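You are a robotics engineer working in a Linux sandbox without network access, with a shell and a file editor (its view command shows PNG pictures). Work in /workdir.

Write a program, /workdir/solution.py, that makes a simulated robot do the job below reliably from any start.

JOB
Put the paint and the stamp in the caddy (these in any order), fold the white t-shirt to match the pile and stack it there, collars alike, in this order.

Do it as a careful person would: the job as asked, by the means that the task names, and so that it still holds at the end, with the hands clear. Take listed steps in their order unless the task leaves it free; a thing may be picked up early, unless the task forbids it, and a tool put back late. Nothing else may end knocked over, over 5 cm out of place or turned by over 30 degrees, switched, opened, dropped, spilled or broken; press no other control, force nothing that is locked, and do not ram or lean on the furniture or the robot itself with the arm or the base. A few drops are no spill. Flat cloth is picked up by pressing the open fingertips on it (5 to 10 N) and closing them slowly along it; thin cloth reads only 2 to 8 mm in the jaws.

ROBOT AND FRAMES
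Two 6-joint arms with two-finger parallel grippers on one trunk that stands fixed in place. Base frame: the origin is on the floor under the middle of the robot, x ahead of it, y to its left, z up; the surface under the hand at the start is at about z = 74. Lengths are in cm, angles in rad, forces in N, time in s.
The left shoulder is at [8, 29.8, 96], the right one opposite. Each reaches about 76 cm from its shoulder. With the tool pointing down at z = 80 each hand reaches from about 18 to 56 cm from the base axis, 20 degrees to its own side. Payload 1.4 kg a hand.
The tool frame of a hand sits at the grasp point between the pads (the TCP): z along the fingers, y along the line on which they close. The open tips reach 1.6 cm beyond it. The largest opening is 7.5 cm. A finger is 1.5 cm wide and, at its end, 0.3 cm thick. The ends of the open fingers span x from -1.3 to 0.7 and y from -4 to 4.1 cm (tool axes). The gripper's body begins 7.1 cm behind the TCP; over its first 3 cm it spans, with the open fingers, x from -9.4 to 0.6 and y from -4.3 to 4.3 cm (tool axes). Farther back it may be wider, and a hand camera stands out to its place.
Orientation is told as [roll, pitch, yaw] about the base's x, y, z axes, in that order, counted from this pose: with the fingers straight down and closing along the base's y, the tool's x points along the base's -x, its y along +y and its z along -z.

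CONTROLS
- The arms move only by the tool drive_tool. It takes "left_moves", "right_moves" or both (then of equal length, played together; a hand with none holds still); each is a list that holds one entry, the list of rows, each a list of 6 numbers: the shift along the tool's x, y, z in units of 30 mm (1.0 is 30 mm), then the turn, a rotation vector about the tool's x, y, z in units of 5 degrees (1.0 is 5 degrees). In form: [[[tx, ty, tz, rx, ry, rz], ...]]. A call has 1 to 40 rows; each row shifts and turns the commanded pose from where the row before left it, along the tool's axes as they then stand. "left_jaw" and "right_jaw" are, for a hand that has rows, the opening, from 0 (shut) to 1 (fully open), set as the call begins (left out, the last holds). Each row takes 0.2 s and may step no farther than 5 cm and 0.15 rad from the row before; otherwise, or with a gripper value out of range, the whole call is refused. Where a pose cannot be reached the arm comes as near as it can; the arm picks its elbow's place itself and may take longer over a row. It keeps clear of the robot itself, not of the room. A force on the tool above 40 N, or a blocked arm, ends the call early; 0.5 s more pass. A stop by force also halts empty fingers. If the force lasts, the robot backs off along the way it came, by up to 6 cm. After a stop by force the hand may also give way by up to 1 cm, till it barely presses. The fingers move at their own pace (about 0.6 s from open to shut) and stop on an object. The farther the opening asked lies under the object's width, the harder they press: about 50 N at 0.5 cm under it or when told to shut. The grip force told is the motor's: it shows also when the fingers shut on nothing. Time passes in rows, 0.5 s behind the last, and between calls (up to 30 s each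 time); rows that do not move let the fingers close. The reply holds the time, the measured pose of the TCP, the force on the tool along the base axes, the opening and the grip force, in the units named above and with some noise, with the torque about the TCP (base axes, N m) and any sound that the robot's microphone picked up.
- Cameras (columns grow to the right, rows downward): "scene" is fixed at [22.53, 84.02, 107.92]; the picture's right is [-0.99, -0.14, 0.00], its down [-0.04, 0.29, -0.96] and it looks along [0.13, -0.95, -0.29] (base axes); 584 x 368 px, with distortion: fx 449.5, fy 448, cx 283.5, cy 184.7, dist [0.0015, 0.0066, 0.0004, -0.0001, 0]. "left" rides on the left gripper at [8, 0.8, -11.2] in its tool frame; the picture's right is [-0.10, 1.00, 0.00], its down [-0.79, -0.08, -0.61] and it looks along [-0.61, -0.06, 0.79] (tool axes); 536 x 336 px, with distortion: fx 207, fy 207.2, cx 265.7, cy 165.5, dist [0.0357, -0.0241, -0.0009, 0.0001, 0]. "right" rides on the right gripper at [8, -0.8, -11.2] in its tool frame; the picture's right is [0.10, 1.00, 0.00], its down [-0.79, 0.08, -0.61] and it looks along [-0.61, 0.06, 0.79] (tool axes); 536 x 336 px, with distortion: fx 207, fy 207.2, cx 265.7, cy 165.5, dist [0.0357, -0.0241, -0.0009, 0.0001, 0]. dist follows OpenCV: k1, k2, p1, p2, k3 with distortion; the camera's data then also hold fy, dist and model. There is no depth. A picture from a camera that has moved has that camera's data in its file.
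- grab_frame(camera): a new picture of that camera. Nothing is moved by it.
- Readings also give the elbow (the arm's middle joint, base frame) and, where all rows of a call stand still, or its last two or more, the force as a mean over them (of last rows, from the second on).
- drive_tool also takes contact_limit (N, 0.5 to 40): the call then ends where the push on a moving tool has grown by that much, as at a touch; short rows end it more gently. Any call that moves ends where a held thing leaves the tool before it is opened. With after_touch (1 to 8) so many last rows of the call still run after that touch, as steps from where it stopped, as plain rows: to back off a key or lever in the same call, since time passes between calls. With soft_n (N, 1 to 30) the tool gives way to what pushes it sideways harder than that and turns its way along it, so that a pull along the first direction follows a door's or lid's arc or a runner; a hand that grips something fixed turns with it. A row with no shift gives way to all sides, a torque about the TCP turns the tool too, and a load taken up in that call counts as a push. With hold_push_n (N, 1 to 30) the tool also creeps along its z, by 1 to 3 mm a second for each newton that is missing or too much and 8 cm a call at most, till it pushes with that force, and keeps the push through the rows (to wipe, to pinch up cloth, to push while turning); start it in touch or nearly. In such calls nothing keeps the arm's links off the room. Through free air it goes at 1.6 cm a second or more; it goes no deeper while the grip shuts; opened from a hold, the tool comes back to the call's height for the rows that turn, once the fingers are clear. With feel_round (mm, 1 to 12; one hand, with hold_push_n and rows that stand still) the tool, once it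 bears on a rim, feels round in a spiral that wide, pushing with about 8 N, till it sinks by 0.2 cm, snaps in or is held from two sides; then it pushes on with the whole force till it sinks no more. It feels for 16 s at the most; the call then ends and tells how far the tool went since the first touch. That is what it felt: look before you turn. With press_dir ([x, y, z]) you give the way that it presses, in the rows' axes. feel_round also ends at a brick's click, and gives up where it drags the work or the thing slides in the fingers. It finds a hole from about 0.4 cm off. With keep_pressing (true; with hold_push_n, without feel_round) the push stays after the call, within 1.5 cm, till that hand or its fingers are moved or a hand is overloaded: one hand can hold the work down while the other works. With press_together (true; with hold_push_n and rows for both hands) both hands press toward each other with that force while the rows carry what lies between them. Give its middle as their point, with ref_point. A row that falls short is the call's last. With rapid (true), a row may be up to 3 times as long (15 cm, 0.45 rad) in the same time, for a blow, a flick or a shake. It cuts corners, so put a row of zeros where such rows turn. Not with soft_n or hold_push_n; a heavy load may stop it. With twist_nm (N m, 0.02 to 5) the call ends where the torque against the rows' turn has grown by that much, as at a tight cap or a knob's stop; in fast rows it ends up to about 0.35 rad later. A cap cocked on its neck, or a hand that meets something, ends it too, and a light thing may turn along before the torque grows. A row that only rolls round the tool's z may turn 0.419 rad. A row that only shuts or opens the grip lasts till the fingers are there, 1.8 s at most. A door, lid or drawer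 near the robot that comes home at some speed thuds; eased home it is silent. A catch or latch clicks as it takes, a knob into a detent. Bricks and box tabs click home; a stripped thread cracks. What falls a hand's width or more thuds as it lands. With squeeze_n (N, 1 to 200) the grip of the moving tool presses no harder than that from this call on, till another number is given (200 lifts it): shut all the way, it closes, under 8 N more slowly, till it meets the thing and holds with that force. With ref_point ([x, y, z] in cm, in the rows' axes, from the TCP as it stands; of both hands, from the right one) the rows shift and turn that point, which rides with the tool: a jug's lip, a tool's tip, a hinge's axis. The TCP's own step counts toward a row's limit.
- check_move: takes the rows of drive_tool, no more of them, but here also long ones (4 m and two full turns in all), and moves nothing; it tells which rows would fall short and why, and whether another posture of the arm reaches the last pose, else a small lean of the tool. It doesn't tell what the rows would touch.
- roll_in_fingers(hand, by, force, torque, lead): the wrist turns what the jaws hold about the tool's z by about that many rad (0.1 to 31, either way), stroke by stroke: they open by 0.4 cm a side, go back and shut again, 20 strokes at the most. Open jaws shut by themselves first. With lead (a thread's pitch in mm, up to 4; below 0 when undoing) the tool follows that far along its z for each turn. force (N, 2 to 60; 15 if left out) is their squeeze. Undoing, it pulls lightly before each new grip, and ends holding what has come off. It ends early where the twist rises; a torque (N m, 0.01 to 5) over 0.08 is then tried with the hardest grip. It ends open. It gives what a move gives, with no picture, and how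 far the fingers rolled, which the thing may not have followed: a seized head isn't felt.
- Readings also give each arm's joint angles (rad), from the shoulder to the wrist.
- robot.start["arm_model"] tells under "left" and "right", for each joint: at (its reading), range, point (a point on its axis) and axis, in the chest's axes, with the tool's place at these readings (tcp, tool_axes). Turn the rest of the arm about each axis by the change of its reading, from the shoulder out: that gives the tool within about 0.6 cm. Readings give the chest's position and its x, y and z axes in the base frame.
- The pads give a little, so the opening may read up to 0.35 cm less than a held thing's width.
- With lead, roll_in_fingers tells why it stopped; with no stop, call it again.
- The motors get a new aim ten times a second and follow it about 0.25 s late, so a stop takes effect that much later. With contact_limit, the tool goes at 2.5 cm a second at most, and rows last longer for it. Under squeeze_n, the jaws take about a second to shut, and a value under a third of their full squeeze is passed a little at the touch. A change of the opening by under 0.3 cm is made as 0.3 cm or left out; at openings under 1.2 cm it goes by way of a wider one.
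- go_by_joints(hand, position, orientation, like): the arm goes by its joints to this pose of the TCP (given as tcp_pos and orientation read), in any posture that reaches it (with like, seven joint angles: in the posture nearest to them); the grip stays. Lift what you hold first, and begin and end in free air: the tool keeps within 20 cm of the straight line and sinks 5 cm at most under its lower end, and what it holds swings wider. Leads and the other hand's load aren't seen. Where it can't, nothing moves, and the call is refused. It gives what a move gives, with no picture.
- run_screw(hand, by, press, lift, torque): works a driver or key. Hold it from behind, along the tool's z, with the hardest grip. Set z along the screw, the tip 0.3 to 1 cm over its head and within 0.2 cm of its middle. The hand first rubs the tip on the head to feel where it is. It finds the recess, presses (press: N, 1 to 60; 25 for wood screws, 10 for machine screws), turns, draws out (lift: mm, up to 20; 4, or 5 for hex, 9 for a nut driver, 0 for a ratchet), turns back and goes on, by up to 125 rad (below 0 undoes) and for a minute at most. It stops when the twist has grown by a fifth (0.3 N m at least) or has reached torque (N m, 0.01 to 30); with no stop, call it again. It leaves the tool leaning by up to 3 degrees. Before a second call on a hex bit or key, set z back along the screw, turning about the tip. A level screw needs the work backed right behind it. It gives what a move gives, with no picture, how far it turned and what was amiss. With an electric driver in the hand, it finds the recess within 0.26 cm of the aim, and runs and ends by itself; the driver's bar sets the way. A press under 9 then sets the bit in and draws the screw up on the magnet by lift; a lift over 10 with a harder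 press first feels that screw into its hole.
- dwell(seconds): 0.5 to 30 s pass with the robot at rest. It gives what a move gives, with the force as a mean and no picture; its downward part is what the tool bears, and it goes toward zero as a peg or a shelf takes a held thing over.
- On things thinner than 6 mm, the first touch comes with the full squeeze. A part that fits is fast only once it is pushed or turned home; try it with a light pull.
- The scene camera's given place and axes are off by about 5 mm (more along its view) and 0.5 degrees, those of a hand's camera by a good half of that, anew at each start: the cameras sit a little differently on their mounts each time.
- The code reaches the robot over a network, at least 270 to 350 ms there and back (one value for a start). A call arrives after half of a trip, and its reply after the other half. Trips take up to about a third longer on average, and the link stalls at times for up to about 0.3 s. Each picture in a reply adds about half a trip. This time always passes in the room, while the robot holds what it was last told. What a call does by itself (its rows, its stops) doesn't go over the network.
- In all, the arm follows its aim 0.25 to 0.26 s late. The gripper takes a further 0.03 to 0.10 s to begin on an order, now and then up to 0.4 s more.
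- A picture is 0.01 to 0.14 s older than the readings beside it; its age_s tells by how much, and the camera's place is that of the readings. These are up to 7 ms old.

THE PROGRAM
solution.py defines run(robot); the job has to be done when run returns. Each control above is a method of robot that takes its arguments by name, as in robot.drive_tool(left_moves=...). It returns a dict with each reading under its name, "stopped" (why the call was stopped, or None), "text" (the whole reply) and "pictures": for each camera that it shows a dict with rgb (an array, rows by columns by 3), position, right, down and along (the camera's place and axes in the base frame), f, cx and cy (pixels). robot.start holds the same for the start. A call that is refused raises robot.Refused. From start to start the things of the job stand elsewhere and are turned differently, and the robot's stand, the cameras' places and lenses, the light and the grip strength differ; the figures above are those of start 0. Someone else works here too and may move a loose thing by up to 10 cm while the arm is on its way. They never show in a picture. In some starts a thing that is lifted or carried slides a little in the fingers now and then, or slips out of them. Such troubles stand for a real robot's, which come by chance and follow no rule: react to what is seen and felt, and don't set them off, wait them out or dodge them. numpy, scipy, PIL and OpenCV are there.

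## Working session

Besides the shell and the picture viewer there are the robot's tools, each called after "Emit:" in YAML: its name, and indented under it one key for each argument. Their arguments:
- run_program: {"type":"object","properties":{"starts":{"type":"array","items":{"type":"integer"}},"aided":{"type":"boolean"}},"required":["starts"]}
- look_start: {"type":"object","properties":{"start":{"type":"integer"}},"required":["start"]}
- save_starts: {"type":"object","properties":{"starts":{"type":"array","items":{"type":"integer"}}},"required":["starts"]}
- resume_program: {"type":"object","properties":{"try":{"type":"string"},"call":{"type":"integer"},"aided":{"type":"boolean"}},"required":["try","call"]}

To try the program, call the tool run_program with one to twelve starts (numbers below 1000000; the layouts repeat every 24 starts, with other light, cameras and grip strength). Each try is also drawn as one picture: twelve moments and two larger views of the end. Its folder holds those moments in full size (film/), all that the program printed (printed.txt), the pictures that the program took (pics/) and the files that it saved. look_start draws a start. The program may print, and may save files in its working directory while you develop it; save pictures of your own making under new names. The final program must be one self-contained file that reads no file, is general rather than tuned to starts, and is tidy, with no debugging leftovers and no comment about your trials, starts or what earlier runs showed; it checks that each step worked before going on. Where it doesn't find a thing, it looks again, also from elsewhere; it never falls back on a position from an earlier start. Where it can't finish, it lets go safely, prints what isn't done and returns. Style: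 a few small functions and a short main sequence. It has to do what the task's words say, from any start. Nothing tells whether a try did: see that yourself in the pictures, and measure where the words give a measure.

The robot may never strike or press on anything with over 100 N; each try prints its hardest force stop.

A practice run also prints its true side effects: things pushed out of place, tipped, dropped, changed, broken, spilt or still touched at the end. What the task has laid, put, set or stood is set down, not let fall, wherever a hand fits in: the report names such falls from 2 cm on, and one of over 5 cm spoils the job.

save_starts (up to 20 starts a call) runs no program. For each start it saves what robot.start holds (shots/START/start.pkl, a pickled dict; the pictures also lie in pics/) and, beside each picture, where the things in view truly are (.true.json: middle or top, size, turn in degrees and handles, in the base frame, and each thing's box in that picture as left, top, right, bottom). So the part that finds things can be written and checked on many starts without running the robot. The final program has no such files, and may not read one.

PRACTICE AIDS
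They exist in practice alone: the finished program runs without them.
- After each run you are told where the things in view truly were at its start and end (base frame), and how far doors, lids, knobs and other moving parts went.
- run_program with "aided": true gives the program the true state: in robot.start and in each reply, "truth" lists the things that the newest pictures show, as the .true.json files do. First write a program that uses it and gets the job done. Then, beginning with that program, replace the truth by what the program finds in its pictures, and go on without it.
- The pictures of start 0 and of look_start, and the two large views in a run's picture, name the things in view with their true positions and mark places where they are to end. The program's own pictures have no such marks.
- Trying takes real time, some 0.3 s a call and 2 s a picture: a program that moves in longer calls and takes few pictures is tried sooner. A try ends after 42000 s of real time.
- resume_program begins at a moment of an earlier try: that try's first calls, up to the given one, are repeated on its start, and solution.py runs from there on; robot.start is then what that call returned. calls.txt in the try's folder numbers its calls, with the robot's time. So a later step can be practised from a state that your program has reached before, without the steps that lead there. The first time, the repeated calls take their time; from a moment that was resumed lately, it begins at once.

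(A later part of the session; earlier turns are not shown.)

```bash
cd /workdir; for d in runs/035_* runs/036_*; do echo "== $d ($(( ${d##*start} % 24 )))"; grep -h "see_again '\|^see_again\|^plan_slide\|^PLAN\|^MISSED\|^PACKET\|^follow\|^stack\|^push " $d/log.txt | cut -c1-260; done
```

```text
== runs/035_start48 (0)
plan_slide (np.float64(0.25), 'left', array([37.2 , 29.48, 77.47]), array([ 0.2 ,  0.  , -0.98]), array([30.41, 52.56, 77.47]), array([30.41, 52.56, 77.47]))
plan_slide (np.float64(-2.71), 'right', array([35.06, 29.48, 77.35]), array([ 0.64,  0.  , -0.76]), array([ 62.3 , -38.34,  77.35]), array([ 25.69, -57.58,  77.35]))
plan_slide (np.float64(0.25), 'left', array([37.2 , 29.48, 77.47]), array([ 0.2 ,  0.  , -0.98]), array([30.41, 52.56, 77.47]), array([30.41, 52.56, 77.47]))
PLAN side -1 held -1 collar 1 pile [ 42. -12.] crease [36. 36.] 2.617993877991494 [np.float64(2.6100748782733283), np.float64(4.513583783551837), np.float64(2.9181700785925178), np.float64(-2.052407741812158), np.int64(14), array([ 42., -12.])]
MISSED the halves don't lie on each other
PLAN side -1 held -1 collar 1 pile [ 42. -12.] crease [36. 36.] 2.617993877991494 [np.float64(2.6100748782733283), np.float64(4.513583783551837), np.float64(2.9181700785925178), np.float64(-2.052407741812158), np.int64(14), array([ 42., -12.])]
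plan_slide (np.float64(0.34), 'right', array([ 43.31, -30.1 ,  79.87]), array([ 0.18,  0.08, -0.98]), array([40.84, -6.57, 79.87]), array([40.84, -6.57, 79.87]))
see_again (array([ 41.72, -13.04]), 14, np.float64(0.33239874359119964)) TRUE [([42.1, -12.8, 77.1], 15.0), ([43.1, -11.8, 75.0], 13.0)]
PACKET [-12.48   8.61  -8.28   7.97] size [21.1  16.25] out [1.88 0.78 0.02 0.15] print [-4.56  0.63] area 284.75 fill 0.8305102811536687 pile [ 41.72 -13.04] 0.24319240978367412
see_again (array([ 41.18, -12.07]), 17, np.float64(0.5118508897253911)) TRUE [([42.1, -12.8, 77.1], 15.0), ([43.1, -11.8, 75.0], 13.0)]
push 1.18 right [37.99 -1.87 76.65] [ 0.09 -0.28 -0.96] stroke [ 0.98 -7.94] shift [  2.52 -20.3 ] turn 0.16
see_again (array([ 42.35, -19.89]), 14, np.float64(1.0172087229479896)) TRUE [([44.2, -18.9, 77.1], 21.0), ([45.1, -18.2, 75.0], 19.0)]
see_again (array([ 42.22, -19.3 ]), 17, np.float64(1.1200876242152211)) TRUE [([44.2, -18.9, 77.1], 21.0), ([45.1, -18.2, 75.0], 19.0)]
plan_slide (np.float64(0.24), 'left', array([30.55, 52.42, 77.47]), array([ 0.15,  0.14, -0.98]), array([37.2 , 29.48, 77.47]), array([37.2 , 29.48, 77.47]))
== runs/035_start49 (1)
plan_slide (np.float64(0.21), 'left', array([48.12, 16.93, 77.47]), array([ 0.24, -0.31, -0.92]), array([32.58, 42.58, 77.47]), array([32.58, 42.58, 77.47]))
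plan_slide (np.float64(-0.24), 'right', array([42.82, 10.22, 77.4 ]), array([-0.35,  0.45, -0.83]), array([30.89, -4.69, 77.4 ]), array([ 30.78, -70.02,  77.4 ]))
plan_slide (np.float64(0.21), 'left', array([48.12, 16.93, 77.47]), array([ 0.24, -0.31, -0.92]), array([32.58, 42.58, 77.47]), array([32.58, 42.58, 77.47]))
PLAN side -1 held -1 collar 1 pile [ 44. -10.] crease [36. 36.] 2.617993877991494 [np.float64(5.461971774180562), np.float64(4.097722420250548), np.float64(4.2292857376815185), np.float64(-2.052407741812158), np.int64(14), array([ 44., -10.])]
MISSED the halves don't lie on each other
MISSED the right hand fell short
PLAN side -1 held -1 collar 1 pile [ 44. -10.] crease [36. 36.] 2.617993877991494 [np.float64(5.461971774180562), np.float64(4.097722420250548), np.float64(4.2292857376815185), np.float64(-2.052407741812158), np.int64(14), array([ 44., -10.])]
MISSED the halves don't lie on each other
plan_slide (np.float64(0.2), 'left', array([32.93, 42.71, 77.44]), array([ 0.47, -0.11, -0.88]), array([37.87, 34.19, 77.44]), array([48.96, 15.85, 77.44]))
== runs/035_start51 (3)
== runs/035_start52 (4)
plan_slide (np.float64(0.22), 'left', array([52.15, 12.11, 77.48]), array([ 0.18,  0.24, -0.96]), array([55.8 , 39.58, 77.48]), array([55.8 , 39.58, 77.48]))
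plan_slide (np.float64(-0.76), 'right', array([59.4 ,  7.95, 77.35]), array([ 0.39,  0.52, -0.76]), array([29.01,  2.36, 77.35]), array([ 27.7 , -63.46,  77.35]))
plan_slide (np.float64(0.22), 'left', array([52.15, 12.11, 77.48]), array([ 0.18,  0.24, -0.96]), array([55.8 , 39.58, 77.48]), array([55.8 , 39.58, 77.48]))
MISSED a pinch is empty
PLAN side -1 held -1 collar 1 pile [ 44. -12.] crease [24. 20.] 3.141592653589793 [np.float64(3.354430290286359), np.float64(4.423561842019083), np.float64(3.613223430592039), np.float64(-0.03447427974775863), np.int64(14), array([ 44., -12.])]
plan_slide (np.float64(0.34), 'right', array([ 50.89, -36.96,  79.87]), array([ 0.16,  0.11, -0.98]), array([41.85, -6.89, 79.87]), array([41.85, -6.89, 79.87]))
see_again (array([ 43.4 , -12.82]), 21, np.float64(0.24266084420218098)) TRUE [([43.6, -12.7, 77.1], 20.0), ([44.4, -11.9, 75.0], 18.0)]
PACKET [-8.57 10.53 -9.2   9.73] size [19.09 18.93] out [0.39 0.31 0.04 0.1 ] print [-1.62 -0.94] area 344.0 fill 0.951815546039802 pile [ 43.4  -12.82] 0.36010533357726293
see_again (array([ 42.75, -13.04]), 19, np.float64(0.11046906653640552)) TRUE [([43.0, -12.7, 77.1], 17.0), ([44.1, -11.8, 75.0], 15.0)]
plan_slide (np.float64(0.35), 'right', array([ 43.34, -16.21,  79.87]), array([ 0.19, -0.04, -0.98]), array([ 53.73, -45.21,  79.87]), array([ 53.73, -45.21,  79.87]))
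see_again None TRUE [([43.1, -12.9, 77.1], 17.0), ([44.1, -11.9, 75.0], 15.0)]
see_again None TRUE [([43.1, -12.9, 77.1], 17.0), ([44.1, -11.9, 75.0], 15.0)]
see_again (array([ 43.76, -14.33]), 18, np.float64(0.6022221803424231)) TRUE [([43.1, -12.9, 77.1], 17.0), ([44.1, -11.9, 75.0], 15.0)]
push 1.07 right [37.59 -5.11 76.65] [ 0.09 -0.28 -0.96] stroke [ 2.7  -7.53] shift [  9.65 -26.93] turn 0.27
see_again (array([ 49.19, -21.05]), 39, np.float64(0.46803003654785125)) TRUE [([48.3, -20.0, 77.1], 34.0), ([48.9, -19.4, 75.0], 32.0)]
push 1.18 right [46.62 -9.39 76.65] [ 0.19 -0.23 -0.96] stroke [ 1.81 -7.79] shift [  4.22 -20.22] turn -0.09
see_again (array([ 50.06, -28.74]), 24, np.float64(0.5779141665101374)) TRUE [([49.3, -27.4, 77.1], 20.0), ([50.3, -26.5, 75.0], 18.0)]
push 1.41 right [ 45.47 -19.09  76.65] [ 0.12 -0.27 -0.96] stroke [ 2.07 -7.73] shift [  3.35 -12.52] turn 0.17
see_again (array([ 53.41, -36.06]), 30, np.float64(0.5363103659033215)) TRUE [([52.7, -35.0, 77.1], 25.0), ([53.6, -34.4, 75.0], 23.0)]
push 1.72 right [ 50.82 -25.23  76.65] [ 0.15 -0.26 -0.96] stroke [ 0.37 -5.18] shift [ 0.  -5.2] turn 0.07
see_again (array([ 54.11, -40.93]), 26, np.float64(0.5355152006288275)) TRUE [([53.7, -40.0, 77.1], 22.0), ([54.7, -39.1, 75.0], 19.0)]
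plan_slide (np.float64(0.22), 'left', array([55.7 , 38.94, 77.47]), array([ 0.03,  0.39, -0.92]), array([52.07, 12.  , 77.47]), array([52.07, 12.  , 77.47]))
== runs/035_start53 (5)
plan_slide (np.float64(0.15), 'left', array([ 51.16, -15.3 ,  77.35]), array([ 0.49, -0.42, -0.76]), array([62.08, 28.04, 77.35]), array([60.94, 29.93, 77.35]))
plan_slide (np.float64(0.21), 'right', array([ 47.33, -22.93,  77.48]), array([ 0.23, -0.19, -0.96]), array([ 45.85, -63.22,  77.48]), array([ 45.85, -63.22,  77.48]))
plan_slide (np.float64(0.21), 'right', array([ 47.33, -22.93,  77.48]), array([ 0.23, -0.19, -0.96]), array([ 45.85, -63.22,  77.48]), array([ 45.85, -63.22,  77.48]))
MISSED a pinch is empty
plan_slide (np.float64(0.21), 'right', array([ 46.13, -62.94,  77.48]), array([-0.  , -0.3 , -0.96]), array([ 47.33, -22.93,  77.48]), array([ 47.33, -22.93,  77.48]))
== runs/035_start55 (7)
plan_slide (np.float64(-2.85), 'right', array([ 61.04, -27.86,  77.35]), array([ 0.31,  0.57, -0.76]), array([58.96, 13.08, 77.35]), array([58.11, 16.88, 77.35]))
plan_slide (np.float64(0.16), 'right', array([ 61.81, -26.45,  77.4 ]), array([ 0.27,  0.5 , -0.83]), array([ 36.49, -69.97,  77.4 ]), array([ 36.49, -69.97,  77.4 ]))
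plan_slide (np.float64(0.16), 'right', array([ 61.81, -26.45,  77.4 ]), array([ 0.27,  0.5 , -0.83]), array([ 36.49, -69.97,  77.4 ]), array([ 36.49, -69.97,  77.4 ]))
plan_slide (np.float64(-0.19), 'right', array([ 62.72, -28.52,  77.35]), array([ 0.25,  0.6 , -0.76]), array([ 34.89, -70.11,  77.35]), array([ 34.89, -70.11,  77.35]))
plan_slide (np.float64(-0.2), 'right', array([ 62.69, -28.55,  77.35]), array([ 0.24,  0.6 , -0.76]), array([ 34.89, -70.11,  77.35]), array([ 34.89, -70.11,  77.35]))
plan_slide (np.float64(-0.17), 'right', array([ 62.66, -28.55,  77.35]), array([ 0.25,  0.6 , -0.76]), array([ 34.89, -70.11,  77.35]), array([ 34.89, -70.11,  77.35]))
MISSED a pinch is empty
plan_slide (np.float64(-3.14), 'right', array([ 67.39, -27.18,  77.44]), array([-0.01,  0.1 , -1.  ]), array([ 62.14, -25.84,  77.44]), array([ 62.14, -25.84,  77.44]))
== runs/035_start56 (8)
plan_slide (np.float64(0.17), 'left', array([54.17, 15.85, 77.47]), array([ 0.09, -0.38, -0.92]), array([33.65, 43.91, 77.47]), array([33.65, 43.91, 77.47]))
plan_slide (np.float64(0.07), 'right', array([47.  , 10.3 , 77.35]), array([-0.16,  0.63, -0.76]), array([ 19.38, -54.57,  77.35]), array([ 23.72, -69.57,  77.35]))
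plan_slide (np.float64(0.17), 'left', array([54.17, 15.85, 77.47]), array([ 0.09, -0.38, -0.92]), array([33.65, 43.91, 77.47]), array([33.65, 43.91, 77.47]))
PLAN side 1 held -1 collar 1 pile [ 38. -16.] crease [44. -2.] 4.537856055185257 [np.float64(5.018376525408697), np.float64(1.4655408668337913), np.float64(4.090482645509961), np.float64(-0.892545740482305), np.int64(0), array([ 38., -16.])]
MISSED the halves don't lie on each other
PLAN side -1 held -1 collar -1 pile [40. -6.] crease [32. 34.] 2.617993877991494 [np.float64(5.130393593069805), np.float64(2.8284105479474775), np.float64(2.6794687558603547), np.float64(0.5784592628479004), np.int64(1), array([40., -6.])]
MISSED the halves don't lie on each other
plan_slide (np.float64(0.17), 'left', array([32.09, 44.02, 77.47]), array([ 0.33, -0.21, -0.92]), array([54.17, 15.85, 77.47]), array([54.17, 15.85, 77.47]))
== runs/035_start57 (9)
plan_slide (np.float64(0.23), 'left', array([50.15, 14.92, 77.5 ]), array([ 0.04,  0.09, -1.  ]), array([50.02, 50.81, 77.5 ]), array([50.02, 50.81, 77.5 ]))
plan_slide (np.float64(-0.75), 'right', array([48.9 , 12.3 , 77.35]), array([ 0.28,  0.58, -0.76]), array([18.61, -5.63, 77.35]), array([ 32.29, -69.02,  77.35]))
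plan_slide (np.float64(0.23), 'left', array([50.15, 14.92, 77.5 ]), array([ 0.04,  0.09, -1.  ]), array([50.02, 50.81, 77.5 ]), array([50.02, 50.81, 77.5 ]))
PLAN side 1 held -1 collar 1 pile [ 38. -14.] crease [48.  2.] 4.71238898038469 [np.float64(4.577287839814705), np.float64(2.0154850497743624), np.float64(3.907758310124837), np.float64(-1.7826198895889434), np.int64(0), array([ 38., -14.])]
MISSED the halves don't lie on each other
PLAN side -1 held -1 collar 1 pile [ 38. -14.] crease [26. 22.] 3.141592653589793 [np.float64(4.577287839814705), np.float64(2.0154850497743624), np.float64(2.72976760934666), np.float64(-1.1395626961541305), np.int64(14), array([ 38., -14.])]
plan_slide (np.float64(0.34), 'right', array([ 46.3 , -45.46,  79.87]), array([ 0.19,  0.07, -0.98]), array([35.87, -8.73, 79.87]), array([35.87, -8.73, 79.87]))
see_again (array([ 37.09, -13.58]), 347, np.float64(0.09321172801948344)) TRUE [([37.6, -13.6, 77.1], -14.0), ([38.6, -13.7, 75.0], -17.0)]
PACKET [-11.06  10.22  -9.21   9.84] size [21.29 19.05] out [0.76 0.49 0.02 0.33] print [-2.64 -1.57] area 393.5625 fill 0.9704010865036933 pile [ 37.09 -13.58] 6.0501010902175105
see_again (array([ 36.53, -13.23]), 347, np.float64(0.7001917665401997)) TRUE [([37.6, -13.6, 77.1], -14.0), ([38.6, -13.7, 75.0], -17.0)]
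push 1.0 left [33.85 -1.43 76.67] [-0.09 -0.39 -0.91] stroke [ 1.77 -7.8 ] shift [ 10.74 -35.03] turn 0.07
see_again (array([ 37.74, -19.59]), 365, np.float64(0.7916874779519938)) TRUE [([39.1, -19.6, 77.1], -1.0), ([40.2, -19.5, 75.0], -3.0)]
push 1.05 right [37.1  -8.92 76.65] [ 0.02 -0.29 -0.96] stroke [ 2.52 -7.59] shift [  9.53 -28.67] turn -0.24
see_again (array([ 37.92, -26.96]), 362, np.float64(0.8596075718249567)) TRUE [([39.5, -27.1, 77.1], -1.0), ([40.6, -26.9, 75.0], -3.0)]
see_again (array([ 37.85, -27.75]), 366, np.float64(0.6541410135448459)) TRUE [([39.5, -27.1, 77.1], -1.0), ([40.6, -26.9, 75.0], -3.0)]
push 1.14 right [ 36.4  -17.15  76.65] [ 0.03 -0.29 -0.96] stroke [ 3.33 -7.27] shift [  9.41 -20.52] turn -0.25
see_again (array([ 38.77, -35.04]), 358, np.float64(0.8404948052256176)) TRUE [([40.4, -35.1, 77.1], 3.0), ([41.7, -34.5, 75.0], 1.0)]
see_again (array([ 38.14, -35.39]), 366, np.float64(0.8897823565261721)) TRUE [([40.4, -35.1, 77.1], 3.0), ([41.7, -34.5, 75.0], 1.0)]
plan_slide (np.float64(0.23), 'left', array([49.87, 50.62, 77.5 ]), array([-0.03,  0.1 , -1.  ]), array([50.15, 14.92, 77.5 ]), array([50.15, 14.92, 77.5 ]))
== runs/035_start58 (10)
plan_slide (np.float64(0.22), 'left', array([56.96, 19.94, 77.47]), array([ 0.22, -0.32, -0.92]), array([34.66, 44.19, 77.47]), array([34.66, 44.19, 77.47]))
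plan_slide (np.float64(-2.88), 'right', array([50.43, 14.77, 77.35]), array([-0.36,  0.54, -0.76]), array([ 57.56, -45.66,  77.35]), array([ 32.59, -68.09,  77.35]))
plan_slide (np.float64(0.22), 'left', array([56.96, 19.94, 77.47]), array([ 0.22, -0.32, -0.92]), array([34.66, 44.19, 77.47]), array([34.66, 44.19, 77.47]))
PLAN side -1 held -1 collar 1 pile [ 40. -12.] crease [36. 36.] 2.617993877991494 [np.float64(3.7489773509532176), np.float64(4.6872939334428665), np.float64(3.401646882107392), np.float64(-2.052407741812158), np.int64(14), array([ 40., -12.])]
MISSED the halves don't lie on each other
plan_slide (np.float64(0.22), 'left', array([34.58, 44.28, 77.47]), array([ 0.36, -0.14, -0.92]), array([56.96, 19.94, 77.47]), array([56.96, 19.94, 77.47]))
== runs/035_start60 (12)
plan_slide (np.float64(0.22), 'left', array([40.69, 42.72, 77.44]), array([ 0.1,  0. , -1. ]), array([30.2 , 58.57, 77.44]), array([30.2 , 58.57, 77.44]))
plan_slide (np.float64(-4.75), 'right', array([40.02, 34.4 , 77.35]), array([ 0.64,  0.01, -0.76]), array([ 66.05, -27.38,  77.35]), array([ 30.76, -54.21,  77.35]))
plan_slide (np.float64(0.22), 'left', array([40.69, 42.72, 77.44]), array([ 0.1,  0. , -1. ]), array([30.2 , 58.57, 77.44]), array([30.2 , 58.57, 77.44]))
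MISSED the cloth has slipped out
PLAN side 1 held -1 collar 1 pile [ 36. -18.] crease [42. -2.] 4.537856055185257 [np.float64(3.4413484271148587), np.float64(0.3810528150432386), np.float64(3.6676036235351024), np.float64(-0.8902191908753343), np.int64(15), array([ 36., -18.])]
MISSED the halves don't lie on each other
PLAN side -1 held -1 collar -1 pile [ 38. -12.] crease [34. 30.] 2.617993877991494 [np.float64(2.315580406218357), np.float64(2.751957074514843), np.float64(1.3562556203577674), np.float64(2.7112265169776464), np.int64(14), array([ 38., -12.])]
MISSED the halves don't lie on each other
plan_slide (np.float64(0.23), 'left', array([31.63, 58.67, 77.47]), array([ 0.17,  0.1 , -0.98]), array([42.03, 42.74, 77.47]), array([42.03, 42.74, 77.47]))
== runs/035_start61 (13)
plan_slide (np.float64(0.2), 'left', array([44.98, 20.26, 77.47]), array([ 0.37,  0.13, -0.92]), array([49.91, 53.15, 77.47]), array([49.91, 53.15, 77.47]))
plan_slide (np.float64(0.18), 'right', array([47.63, 12.4 , 77.44]), array([ 0.45,  0.16, -0.88]), array([ 56.56, -42.54,  77.44]), array([ 56.56, -42.54,  77.44]))
< truncated lines 114-128 >
..., -12.0)]
plan_slide (np.float64(0.2), 'left', array([49.96, 53.47, 77.47]), array([ 0.18,  0.34, -0.92]), array([44.98, 20.26, 77.47]), array([44.98, 20.26, 77.47]))
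== runs/035_start65 (17)
plan_slide (np.float64(-0.26), 'left', array([21.78, 18.41, 77.5 ]), array([-0.09, -0.04, -1.  ]), array([24.93, 21.6 , 77.5 ]), array([49.85, 52.06, 77.5 ]))
plan_slide (np.float64(0.12), 'right', array([24.78, 10.67, 77.5 ]), array([-0.09, -0.04, -1.  ]), array([25.34,  1.86, 77.5 ]), array([ 20.14, -62.48,  77.5 ]))
plan_slide (np.float64(0.12), 'right', array([24.78, 10.67, 77.5 ]), array([-0.09, -0.04, -1.  ]), array([25.34,  1.86, 77.5 ]), array([ 20.14, -62.48,  77.5 ]))
plan_slide (np.float64(0.2), 'right', array([ 27.03, -34.93,  77.47]), array([ 0.15, -0.36, -0.92]), array([ 28.71, -63.13,  77.47]), array([ 28.71, -63.13,  77.47]))
PLAN side -1 held -1 collar 1 pile [ 42. -14.] crease [26. 20.] 3.141592653589793 [np.float64(3.5188508825507663), np.float64(3.5552717140984313), np.float64(2.763123895332483), np.float64(-0.4468814387698119), np.int64(14), array([ 42., -14.])]
plan_slide (np.float64(0.34), 'right', array([ 44.74, -39.87,  79.87]), array([ 0.17,  0.1 , -0.98]), array([40.75, -8.66, 79.87]), array([40.75, -8.66, 79.87]))
see_again (array([ 41.6 , -14.64]), 26, np.float64(0.34790241577211667)) TRUE [([42.0, -14.3, 77.1], 25.0), ([42.7, -13.8, 75.0], 23.0)]
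PACKET [-13.98   9.43  -9.34   9.63] size [23.41 18.97] out [1.49 0.49 0.38 0.07] print [-2.17 -1.63] area 413.875 fill 0.932010136388217 pile [ 41.6  -14.64] 0.4510457037064718
see_again (array([ 41.84, -14.72]), 24, np.float64(0.32394353131259956)) TRUE [([42.2, -14.4, 77.1], 23.0), ([42.7, -13.8, 75.0], 23.0)]
plan_slide (np.float64(0.34), 'right', array([ 41.82, -17.83,  79.87]), array([ 0.16, -0.12, -0.98]), array([ 45.99, -48.32,  79.87]), array([ 45.99, -48.32,  79.87]))
see_again (array([ 45.34, -42.52]), 31, np.float64(0.3413553395163736)) TRUE [([45.7, -42.7, 77.1], 28.0), ([46.1, -42.1, 75.0], 28.0)]
MISSED the right hand fell short
plan_slide (np.float64(0.14), 'right', array([ 20.35, -60.91,  77.5 ]), array([ 0.03,  0.09, -1.  ]), array([24.1 ,  3.63, 77.5 ]), array([23.38, 10.13, 77.5 ]))
plan_slide (np.float64(-0.41), 'right', array([ 27.53, -40.73,  77.5 ]), array([ 0.03, -0.1 , -1.  ]), array([26.18, 11.21, 77.5 ]), array([26.18, 11.21, 77.5 ]))
plan_slide (np.float64(-0.41), 'right', array([ 27.53, -40.77,  77.5 ]), array([ 0.03, -0.1 , -1.  ]), array([26.18, 11.21, 77.5 ]), array([26.18, 11.21, 77.5 ]))
plan_slide (np.float64(-0.39), 'right', array([ 27.55, -40.78,  77.5 ]), array([ 0.03, -0.1 , -1.  ]), array([26.18, 11.21, 77.5 ]), array([26.18, 11.21, 77.5 ]))
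== runs/036_start72 (0)
plan_slide (np.float64(0.23), np.float64(0.3), 'left', array([36.95, 37.82, 77.48]), array([ 0.3 ,  0.  , -0.96]), array([51.96, 55.69, 77.48]), array([51.96, 55.69, 77.48]))
plan_slide (np.float64(-2.46), np.float64(-0.61), 'right', array([34.93, 29.5 , 77.27]), array([ 0.72,  0.01, -0.7 ]), array([ 62.25, -38.32,  77.27]), array([ 25.58, -55.58,  77.27]))
plan_slide (np.float64(0.23), np.float64(0.3), 'left', array([36.95, 37.82, 77.48]), array([ 0.3 ,  0.  , -0.96]), array([51.96, 55.69, 77.48]), array([51.96, 55.69, 77.48]))
plan_slide (np.float64(0.22), np.float64(0.29), 'left', array([52.29, 55.29, 77.48]), array([ 0.28,  0.09, -0.96]), array([36.95, 37.82, 77.48]), array([36.95, 37.82, 77.48]))
== runs/036_start73 (1)
plan_slide (np.float64(0.22), np.float64(0.16), 'left', array([49.91, 14.63, 77.44]), array([ 0.29, -0.38, -0.88]), array([56.97, 54.06, 77.44]), array([56.97, 54.06, 77.44]))
plan_slide (np.float64(-0.37), np.float64(-0.05), 'right', array([42.77, 10.29, 77.44]), array([-0.29,  0.38, -0.88]), array([28.85, -4.48, 77.44]), array([ 30.89, -69.97,  77.44]))
plan_slide (np.float64(0.22), np.float64(0.16), 'left', array([49.91, 14.63, 77.44]), array([ 0.29, -0.38, -0.88]), array([56.97, 54.06, 77.44]), array([56.97, 54.06, 77.44]))
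PLAN side 1 held -1 collar 1 pile [ 42. -14.] crease [28. 20.] 3.141592653589793 [  5.7   2.2   2.7   7.  200. ]
MISSED the left hand fell short
plan_slide (np.float64(0.24), np.float64(0.1), 'left', array([55.66, 53.7 , 77.47]), array([ 0.39, -0.05, -0.92]), array([49.07, 15.71, 77.47]), array([49.07, 15.71, 77.47]))
== runs/036_start75 (3)
plan_slide (np.float64(0.14), np.float64(0.17), 'left', array([57.19, -8.55, 77.27]), array([ 0.5 , -0.51, -0.7 ]), array([63.57, 22.37, 77.27]), array([63.57, 22.37, 77.27]))
plan_slide (np.float64(0.15), np.float64(0.11), 'right', array([57.33, -8.7 , 77.4 ]), array([ 0.4 , -0.4 , -0.83]), array([ 48.23, -59.92,  77.4 ]), array([ 48.23, -59.92,  77.4 ]))
plan_slide (np.float64(0.15), np.float64(0.11), 'right', array([57.33, -8.7 , 77.4 ]), array([ 0.4 , -0.4 , -0.83]), array([ 48.23, -59.92,  77.4 ]), array([ 48.23, -59.92,  77.4 ]))
PLAN side 1 held -1 collar -1 pile [ 38. -38.] crease [36.  6.] 2.443460952792061 [ 4.7  5.3  3.3 10.  38. ]
PLAN side 1 held -1 collar -1 pile [ 38. -38.] crease [36.  6.] 2.443460952792061 [ 4.7  5.5  3.3 10.  42. ]
plan_slide (np.float64(0.33), np.float64(0.4), 'right', array([  8.71, -56.61,  79.87]), array([ 0.09, -0.18, -0.98]), array([ 21.98, -62.75,  79.87]), array([ 42.91, -37.69,  79.87]))
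see_again (array([ 37.35, -37.99]), 302, np.float64(0.2729687547667018)) TRUE [([37.9, -37.8, 77.1], -58.0), ([38.5, -38.5, 75.0], -60.0)]
PACKET [-12.3   10.97  -9.     8.43] size [23.27 17.43] out [0.69 0.34 0.37 0.07] print [-3.16  0.8 ] area 386.5625 fill 0.9528817810950797 pile [ 37.35 -37.99] 5.268149140314687
see_again (array([ 37.29, -37.42]), 296, np.float64(0.5298205096890439)) TRUE [([37.9, -37.8, 77.1], -58.0), ([38.5, -38.5, 75.0], -60.0)]
push 1.07 right [ 45.53 -29.92  76.65] [-0.27 -0.13 -0.96] stroke [-4.96 -6.28] shift [-14.29 -24.58] turn -0.11
see_again (array([ 31.92, -42.18]), 304, np.float64(0.6108830335598586)) TRUE [([32.3, -42.3, 77.1], -52.0), ([32.8, -43.2, 75.0], -54.0)]
push 1.13 right [ 40.13 -35.23  76.65] [-0.25 -0.16 -0.96] stroke [-4.37 -6.7 ] shift [-12.92 -19.82] turn -0.24
see_again (array([ 25.08, -46.61]), 218, np.float64(1.0133893105471787)) TRUE [([26.5, -46.6, 77.1], -60.0), ([27.2, -47.4, 75.0], -62.0)]
push 1.3 right [ 33.45 -39.96  76.65] [-0.23 -0.18 -0.96] stroke [-4.13 -6.85] shift [ -8.08 -13.39] turn -0.31
see_again (array([ 19.94, -51.71]), 291, np.float64(0.2436738512235556)) TRUE [([20.0, -51.5, 77.1], -63.0), ([20.8, -52.2, 75.0], -64.0)]
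push 1.52 right [ 28.47 -44.04  76.65] [-0.28 -0.1  -0.96] stroke [-5.51 -5.8 ] shift [-6.94 -8.29] turn -0.02
see_again (array([ 14.06, -56.14]), 288, np.float64(0.36936179226530685)) TRUE [([14.4, -55.5, 77.1], -69.0), ([15.3, -55.9, 75.0], -68.0)]
push 1.79 right [ 23.13 -49.52  76.65] [-0.28 -0.09 -0.96] stroke [-5.06 -3.86] shift [-5.06 -3.86] turn 0.03
see_again (array([  8.93, -58.75]), 286, np.float64(0.28169980670172756)) TRUE [([9.0, -58.2, 77.1], -68.0), ([9.8, -58.8, 75.0], -66.0)]
push 1.53 right [ 19.97 -58.51  76.65] [-0.28 -0.08 -0.96] stroke [-3.83  0.68] shift [-3.65  1.7 ] turn 0.07
see_again (array([  5.31, -58.91]), 283, np.float64(0.3546697553829994)) TRUE [([5.4, -58.2, 77.1], -71.0), ([6.3, -58.7, 75.0], -69.0)]
plan_slide (np.float64(0.17), np.float64(0.11), 'right', array([ 48.55, -59.72,  77.4 ]), array([-0.12, -0.55, -0.83]), array([57.33, -8.7 , 77.4 ]), array([57.33, -8.7 , 77.4 ]))
== runs/036_start76 (4)
plan_slide (np.float64(0.26), np.float64(0.23), 'left', array([52.14, 12.25, 77.47]), array([ 0.12,  0.16, -0.98]), array([53.91, 47.09, 77.47]), array([53.91, 47.09, 77.47]))
plan_slide (np.float64(-0.8), np.float64(-0.23), 'right', array([51.82, 11.81, 77.4 ]), array([ 0.34,  0.45, -0.83]), array([26.13,  7.21, 77.4 ]), array([ 31.43, -53.94,  77.4 ]))
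plan_slide (np.float64(0.26), np.float64(0.23), 'left', array([52.14, 12.25, 77.47]), array([ 0.12,  0.16, -0.98]), array([53.91, 47.09, 77.47]), array([53.91, 47.09, 77.47]))
MISSED the left hand fell short
PLAN side 1 held -1 collar 1 pile [ 42. -16.] crease [26. 20.] 3.141592653589793 [  3.5   2.2   4.1   4.  272. ]
PLAN side 1 held -1 collar 1 pile [ 42. -16.] crease [26. 20.] 3.141592653589793 [  3.5   2.2   4.1   4.  281. ]
plan_slide (np.float64(0.26), np.float64(0.25), 'left', array([53.81, 46.88, 77.47]), array([-0.01,  0.2 , -0.98]), array([52.14, 12.25, 77.47]), array([52.14, 12.25, 77.47]))
== runs/036_start77 (5)
plan_slide (np.float64(0.13), np.float64(0.22), 'left', array([ 52.11, -16.2 ,  77.27]), array([ 0.54, -0.47, -0.7 ]), array([61.65, 26.15, 77.27]), array([62.38, 30.05, 77.27]))
plan_slide (np.float64(0.23), np.float64(0.22), 'right', array([ 48.37, -23.94,  77.47]), array([ 0.15, -0.13, -0.98]), array([ 43.82, -64.72,  77.47]), array([ 43.82, -64.72,  77.47]))
plan_slide (np.float64(0.23), np.float64(0.22), 'right', array([ 48.37, -23.94,  77.47]), array([ 0.15, -0.13, -0.98]), array([ 43.82, -64.72,  77.47]), array([ 43.82, -64.72,  77.47]))
PLAN side 1 held -1 collar -1 pile [ 54. -26.] crease [36.  6.] 2.443460952792061 [  6.9   5.4   0.9 102.   58. ]
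plan_slide (np.float64(0.24), np.float64(0.15), 'right', array([ 44.2 , -63.24,  77.44]), array([-0. , -0.1, -1. ]), array([ 47.35, -23.06,  77.44]), array([ 47.35, -23.06,  77.44]))
== runs/036_start79 (7)
plan_slide (np.float64(-2.16), np.float64(-0.68), 'right', array([ 61.12, -28.04,  77.27]), array([ 0.34,  0.63, -0.7 ]), array([58.02, 14.92, 77.27]), array([58.02, 14.92, 77.27]))
plan_slide (np.float64(0.19), np.float64(0.12), 'right', array([ 61.22, -27.86,  77.4 ]), array([ 0.27,  0.5 , -0.83]), array([ 47.87, -59.31,  77.4 ]), array([ 47.87, -59.31,  77.4 ]))
plan_slide (np.float64(0.19), np.float64(0.12), 'right', array([ 61.22, -27.86,  77.4 ]), array([ 0.27,  0.5 , -0.83]), array([ 47.87, -59.31,  77.4 ]), array([ 47.87, -59.31,  77.4 ]))
plan_slide (np.float64(-0.48), np.float64(-0.12), 'right', array([ 63.39, -29.15,  77.27]), array([ 0.23,  0.68, -0.7 ]), array([ 47.69, -59.4 ,  77.27]), array([ 47.69, -59.4 ,  77.27]))
plan_slide (np.float64(-0.52), np.float64(-0.12), 'right', array([ 63.42, -29.17,  77.27]), array([ 0.23,  0.68, -0.7 ]), array([ 47.69, -59.4 ,  77.27]), array([ 47.69, -59.4 ,  77.27]))
plan_slide (np.float64(-0.52), np.float64(-0.12), 'right', array([ 63.44, -29.14,  77.27]), array([ 0.23,  0.68, -0.7 ]), array([ 47.69, -59.4 ,  77.27]), array([ 47.69, -59.4 ,  77.27]))
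plan_slide (np.float64(-0.44), np.float64(-0.11), 'right', array([ 63.39, -29.1 ,  77.27]), array([ 0.23,  0.68, -0.7 ]), array([ 47.69, -59.4 ,  77.27]), array([ 47.69, -59.4 ,  77.27]))
MISSED the left hand fell short
MISSED the right hand fell short
== runs/036_start80 (8)
plan_slide (np.float64(0.25), np.float64(0.32), 'left', array([46.43, 13.6 , 77.47]), array([ 0.05, -0.19, -0.98]), array([24.96, 49.94, 77.47]), array([24.96, 49.94, 77.47]))
plan_slide (np.float64(-0.57), np.float64(-0.12), 'right', array([46.5 , 13.34, 77.4 ]), array([-0.14,  0.55, -0.83]), array([ 25.46, -44.13,  77.4 ]), array([ 28.63, -69.88,  77.4 ]))
plan_slide (np.float64(0.25), np.float64(0.32), 'left', array([46.43, 13.6 , 77.47]), array([ 0.05, -0.19, -0.98]), array([24.96, 49.94, 77.47]), array([24.96, 49.94, 77.47]))
plan_slide (np.float64(0.24), np.float64(0.25), 'left', array([25.07, 49.65, 77.48]), array([ 0.29, -0.04, -0.96]), array([46.39, 13.74, 77.48]), array([46.39, 13.74, 77.48]))
== runs/036_start81 (9)
plan_slide (np.float64(0.22), np.float64(0.28), 'left', array([50.46, 15.48, 77.48]), array([ 0.13,  0.27, -0.96]), array([51.79, 47.76, 77.48]), array([51.79, 47.76, 77.48]))
plan_slide (np.float64(-0.78), np.float64(-0.23), 'right', array([49.03, 12.54, 77.44]), array([ 0.21,  0.43, -0.88]), array([18.84, -5.48, 77.44]), array([ 32.4 , -67.16,  77.44]))
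plan_slide (np.float64(0.22), np.float64(0.28), 'left', array([50.46, 15.48, 77.48]), array([ 0.13,  0.27, -0.96]), array([51.79, 47.76, 77.48]), array([51.79, 47.76, 77.48]))
plan_slide (np.float64(0.21), np.float64(0.33), 'left', array([51.52, 46.01, 77.47]), array([-0.05,  0.19, -0.98]), array([49.87, 14.26, 77.47]), array([49.87, 14.26, 77.47]))
== runs/036_start84 (12)
plan_slide (np.float64(0.22), np.float64(0.37), 'left', array([41.84, 42.78, 77.48]), array([ 0.3 ,  0.  , -0.96]), array([27.15, 57.11, 77.48]), array([27.15, 57.11, 77.48]))
plan_slide (np.float64(-4.52), np.float64(-1.12), 'right', array([39.81, 34.46, 77.27]), array([ 0.72,  0.01, -0.7 ]), array([ 66.01, -27.3 ,  77.27]), array([ 30.69, -52.2 ,  77.27]))
plan_slide (np.float64(0.22), np.float64(0.37), 'left', array([41.84, 42.78, 77.48]), array([ 0.3 ,  0.  , -0.96]), array([27.15, 57.11, 77.48]), array([27.15, 57.11, 77.48]))
plan_slide (np.float64(0.22), np.float64(0.39), 'left', array([27.9 , 56.83, 77.48]), array([ 0.25,  0.16, -0.96]), array([41.84, 42.78, 77.48]), array([41.84, 42.78, 77.48]))
== runs/036_start85 (13)
plan_slide (np.float64(0.2), np.float64(0.53), 'left', array([45.27, 20.17, 77.47]), array([ 0.37,  0.13, -0.92]), array([51.98, 51.36, 77.47]), array([51.98, 51.36, 77.47]))
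plan_slide (np.float64(0.03), np.float64(0.08), 'right', array([44.84, 20.02, 77.27]), array([ 0.68,  0.24, -0.7 ]), array([ 59.46, -33.89,  77.27]), array([ 59.46, -33.89,  77.27]))
plan_slide (np.float64(0.2), np.float64(0.53), 'left', array([45.27, 20.17, 77.47]), array([ 0.37,  0.13, -0.92]), array([51.98, 51.36, 77.47]), array([51.98, 51.36, 77.47]))
PLAN side 1 held -1 collar 1 pile [ 36. -16.] crease [28. 18.] 3.141592653589793 [  5.1   1.2   3.2   0.  177. ]
MISSED the right hand fell short
plan_slide (np.float64(0.19), np.float64(0.53), 'left', array([52.16, 51.18, 77.47]), array([ 0.21,  0.33, -0.92]), array([45.27, 20.17, 77.47]), array([45.27, 20.17, 77.47]))
== runs/036_start89 (17)
plan_slide (np.float64(-0.14), np.float64(-0.0), 'left', array([21.98, 18.39, 77.5 ]), array([-0.09, -0.04, -1.  ]), array([24.9 , 21.58, 77.5 ]), array([49.85, 50.18, 77.5 ]))
plan_slide (np.float64(-0.36), np.float64(-0.03), 'right', array([26.47, 11.25, 77.5 ]), array([-0.09, -0.04, -1.  ]), array([28.82,  2.03, 77.5 ]), array([ 19.63, -62.08,  77.5 ]))
== runs/036_start94 (22)
plan_slide (np.float64(0.23), np.float64(0.1), 'left', array([43.23, -2.19, 77.47]), array([ 0.29, -0.26, -0.92]), array([62.8 , 28.26, 77.47]), array([63.63, 30.17, 77.47]))
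plan_slide (np.float64(0.12), np.float64(0.11), 'right', array([38.88, -9.45, 77.48]), array([ 0.22, -0.2 , -0.96]), array([ 49.25, -58.07,  77.48]), array([ 48.34, -59.9 ,  77.48]))
plan_slide (np.float64(0.12), np.float64(0.11), 'right', array([38.88, -9.45, 77.48]), array([ 0.22, -0.2 , -0.96]), array([ 49.25, -58.07,  77.48]), array([ 48.34, -59.9 ,  77.48]))
MISSED the left hand fell short
MISSED the left hand fell short
MISSED the left hand fell short
plan_slide (np.float64(0.18), np.float64(0.25), 'right', array([ 48.4 , -59.61,  77.44]), array([-0.16, -0.45, -0.88]), array([38.68, -9.26, 77.44]), array([38.68, -9.26, 77.44]))
```

```bash
cd /workdir; ls runs/036_start77 runs/036_start77/* | head -150 | tr '\n' ' '; cat runs/036_start77/printed.txt | head -40; diff <(cat dev/old/v036/p?_*.py | grep -v '#DEV') solution.py | wc -l
```

```text
runs/036_start77/calls.txt runs/036_start77/film.png runs/036_start77/h309.pkl runs/036_start77/h309.png runs/036_start77/log.txt runs/036_start77/o115.pkl runs/036_start77/o115.png runs/036_start77/o186.pkl runs/036_start77/o186.png runs/036_start77/o206.pkl runs/036_start77/o206.png runs/036_start77/o226.pkl runs/036_start77/o226.png runs/036_start77/o247.pkl runs/036_start77/o247.png runs/036_start77/o269.pkl runs/036_start77/o269.png runs/036_start77/o291.pkl runs/036_start77/o291.png runs/036_start77/o317.pkl runs/036_start77/o317.png runs/036_start77/printed.txt runs/036_start77/solution.py runs/036_start77/stowed.pkl  runs/036_start77: calls.txt film.png h309.pkl h309.png log.txt o115.pkl o115.png o186.pkl o186.png o206.pkl o206.png o226.pkl o226.png o247.pkl o247.png o269.pkl o269.png o291.pkl o291.png o317.pkl o317.png printed.txt solution.py stowed.pkl v  runs/036_start77/v: 003.pkl 005.pkl 007.pkl 009.pkl 011.pkl 013.pkl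 015.pkl 017.pkl 020.pkl 022.pkl 024.pkl 026.pkl 028.pkl 030.pkl 032.pkl 034.pkl 036.pkl 038.pkl 040.pkl 043.pkl 045.pkl 047.pkl 052.pkl 059.pkl 061.pkl 063.pkl 065.pkl 067.pkl 072.pkl 078.pkl 080.pkl 082.pkl 084.pkl 093.pkl 095.pkl 097.pkl 099.pkl 101.pkl 103.pkl 105.pkl 107.pkl 109.pkl 111.pkl 113.pkl 115.pkl 127.pkl 129.pkl 141.pkl 153.pkl 155.pkl 167.pkl 182.pkl 184.pkl 186.pkl 198.pkl 200.pkl 202.pkl 204.pkl 206.pkl 218.pkl 220.pkl 222.pkl 224.pkl 226.pkl 239.pkl 241.pkl 243.pkl 245.pkl 247.pkl 259.pkl 261.pkl 263.pkl 265.pkl 267.pkl 269.pkl 283.pkl 285.pkl 287.pkl 289.pkl 291.pkl 303.pkl 305.pkl 307.pkl 309.pkl 311.pkl 313.pkl 315.pkl 317.pkl 325.pkl 327.pkl 329.pkl 331.pkl 333.pkl 335.pkl 344.pkl 346.pkl 348.pkl Not done (fold_and_stack): out of wall time
840
```

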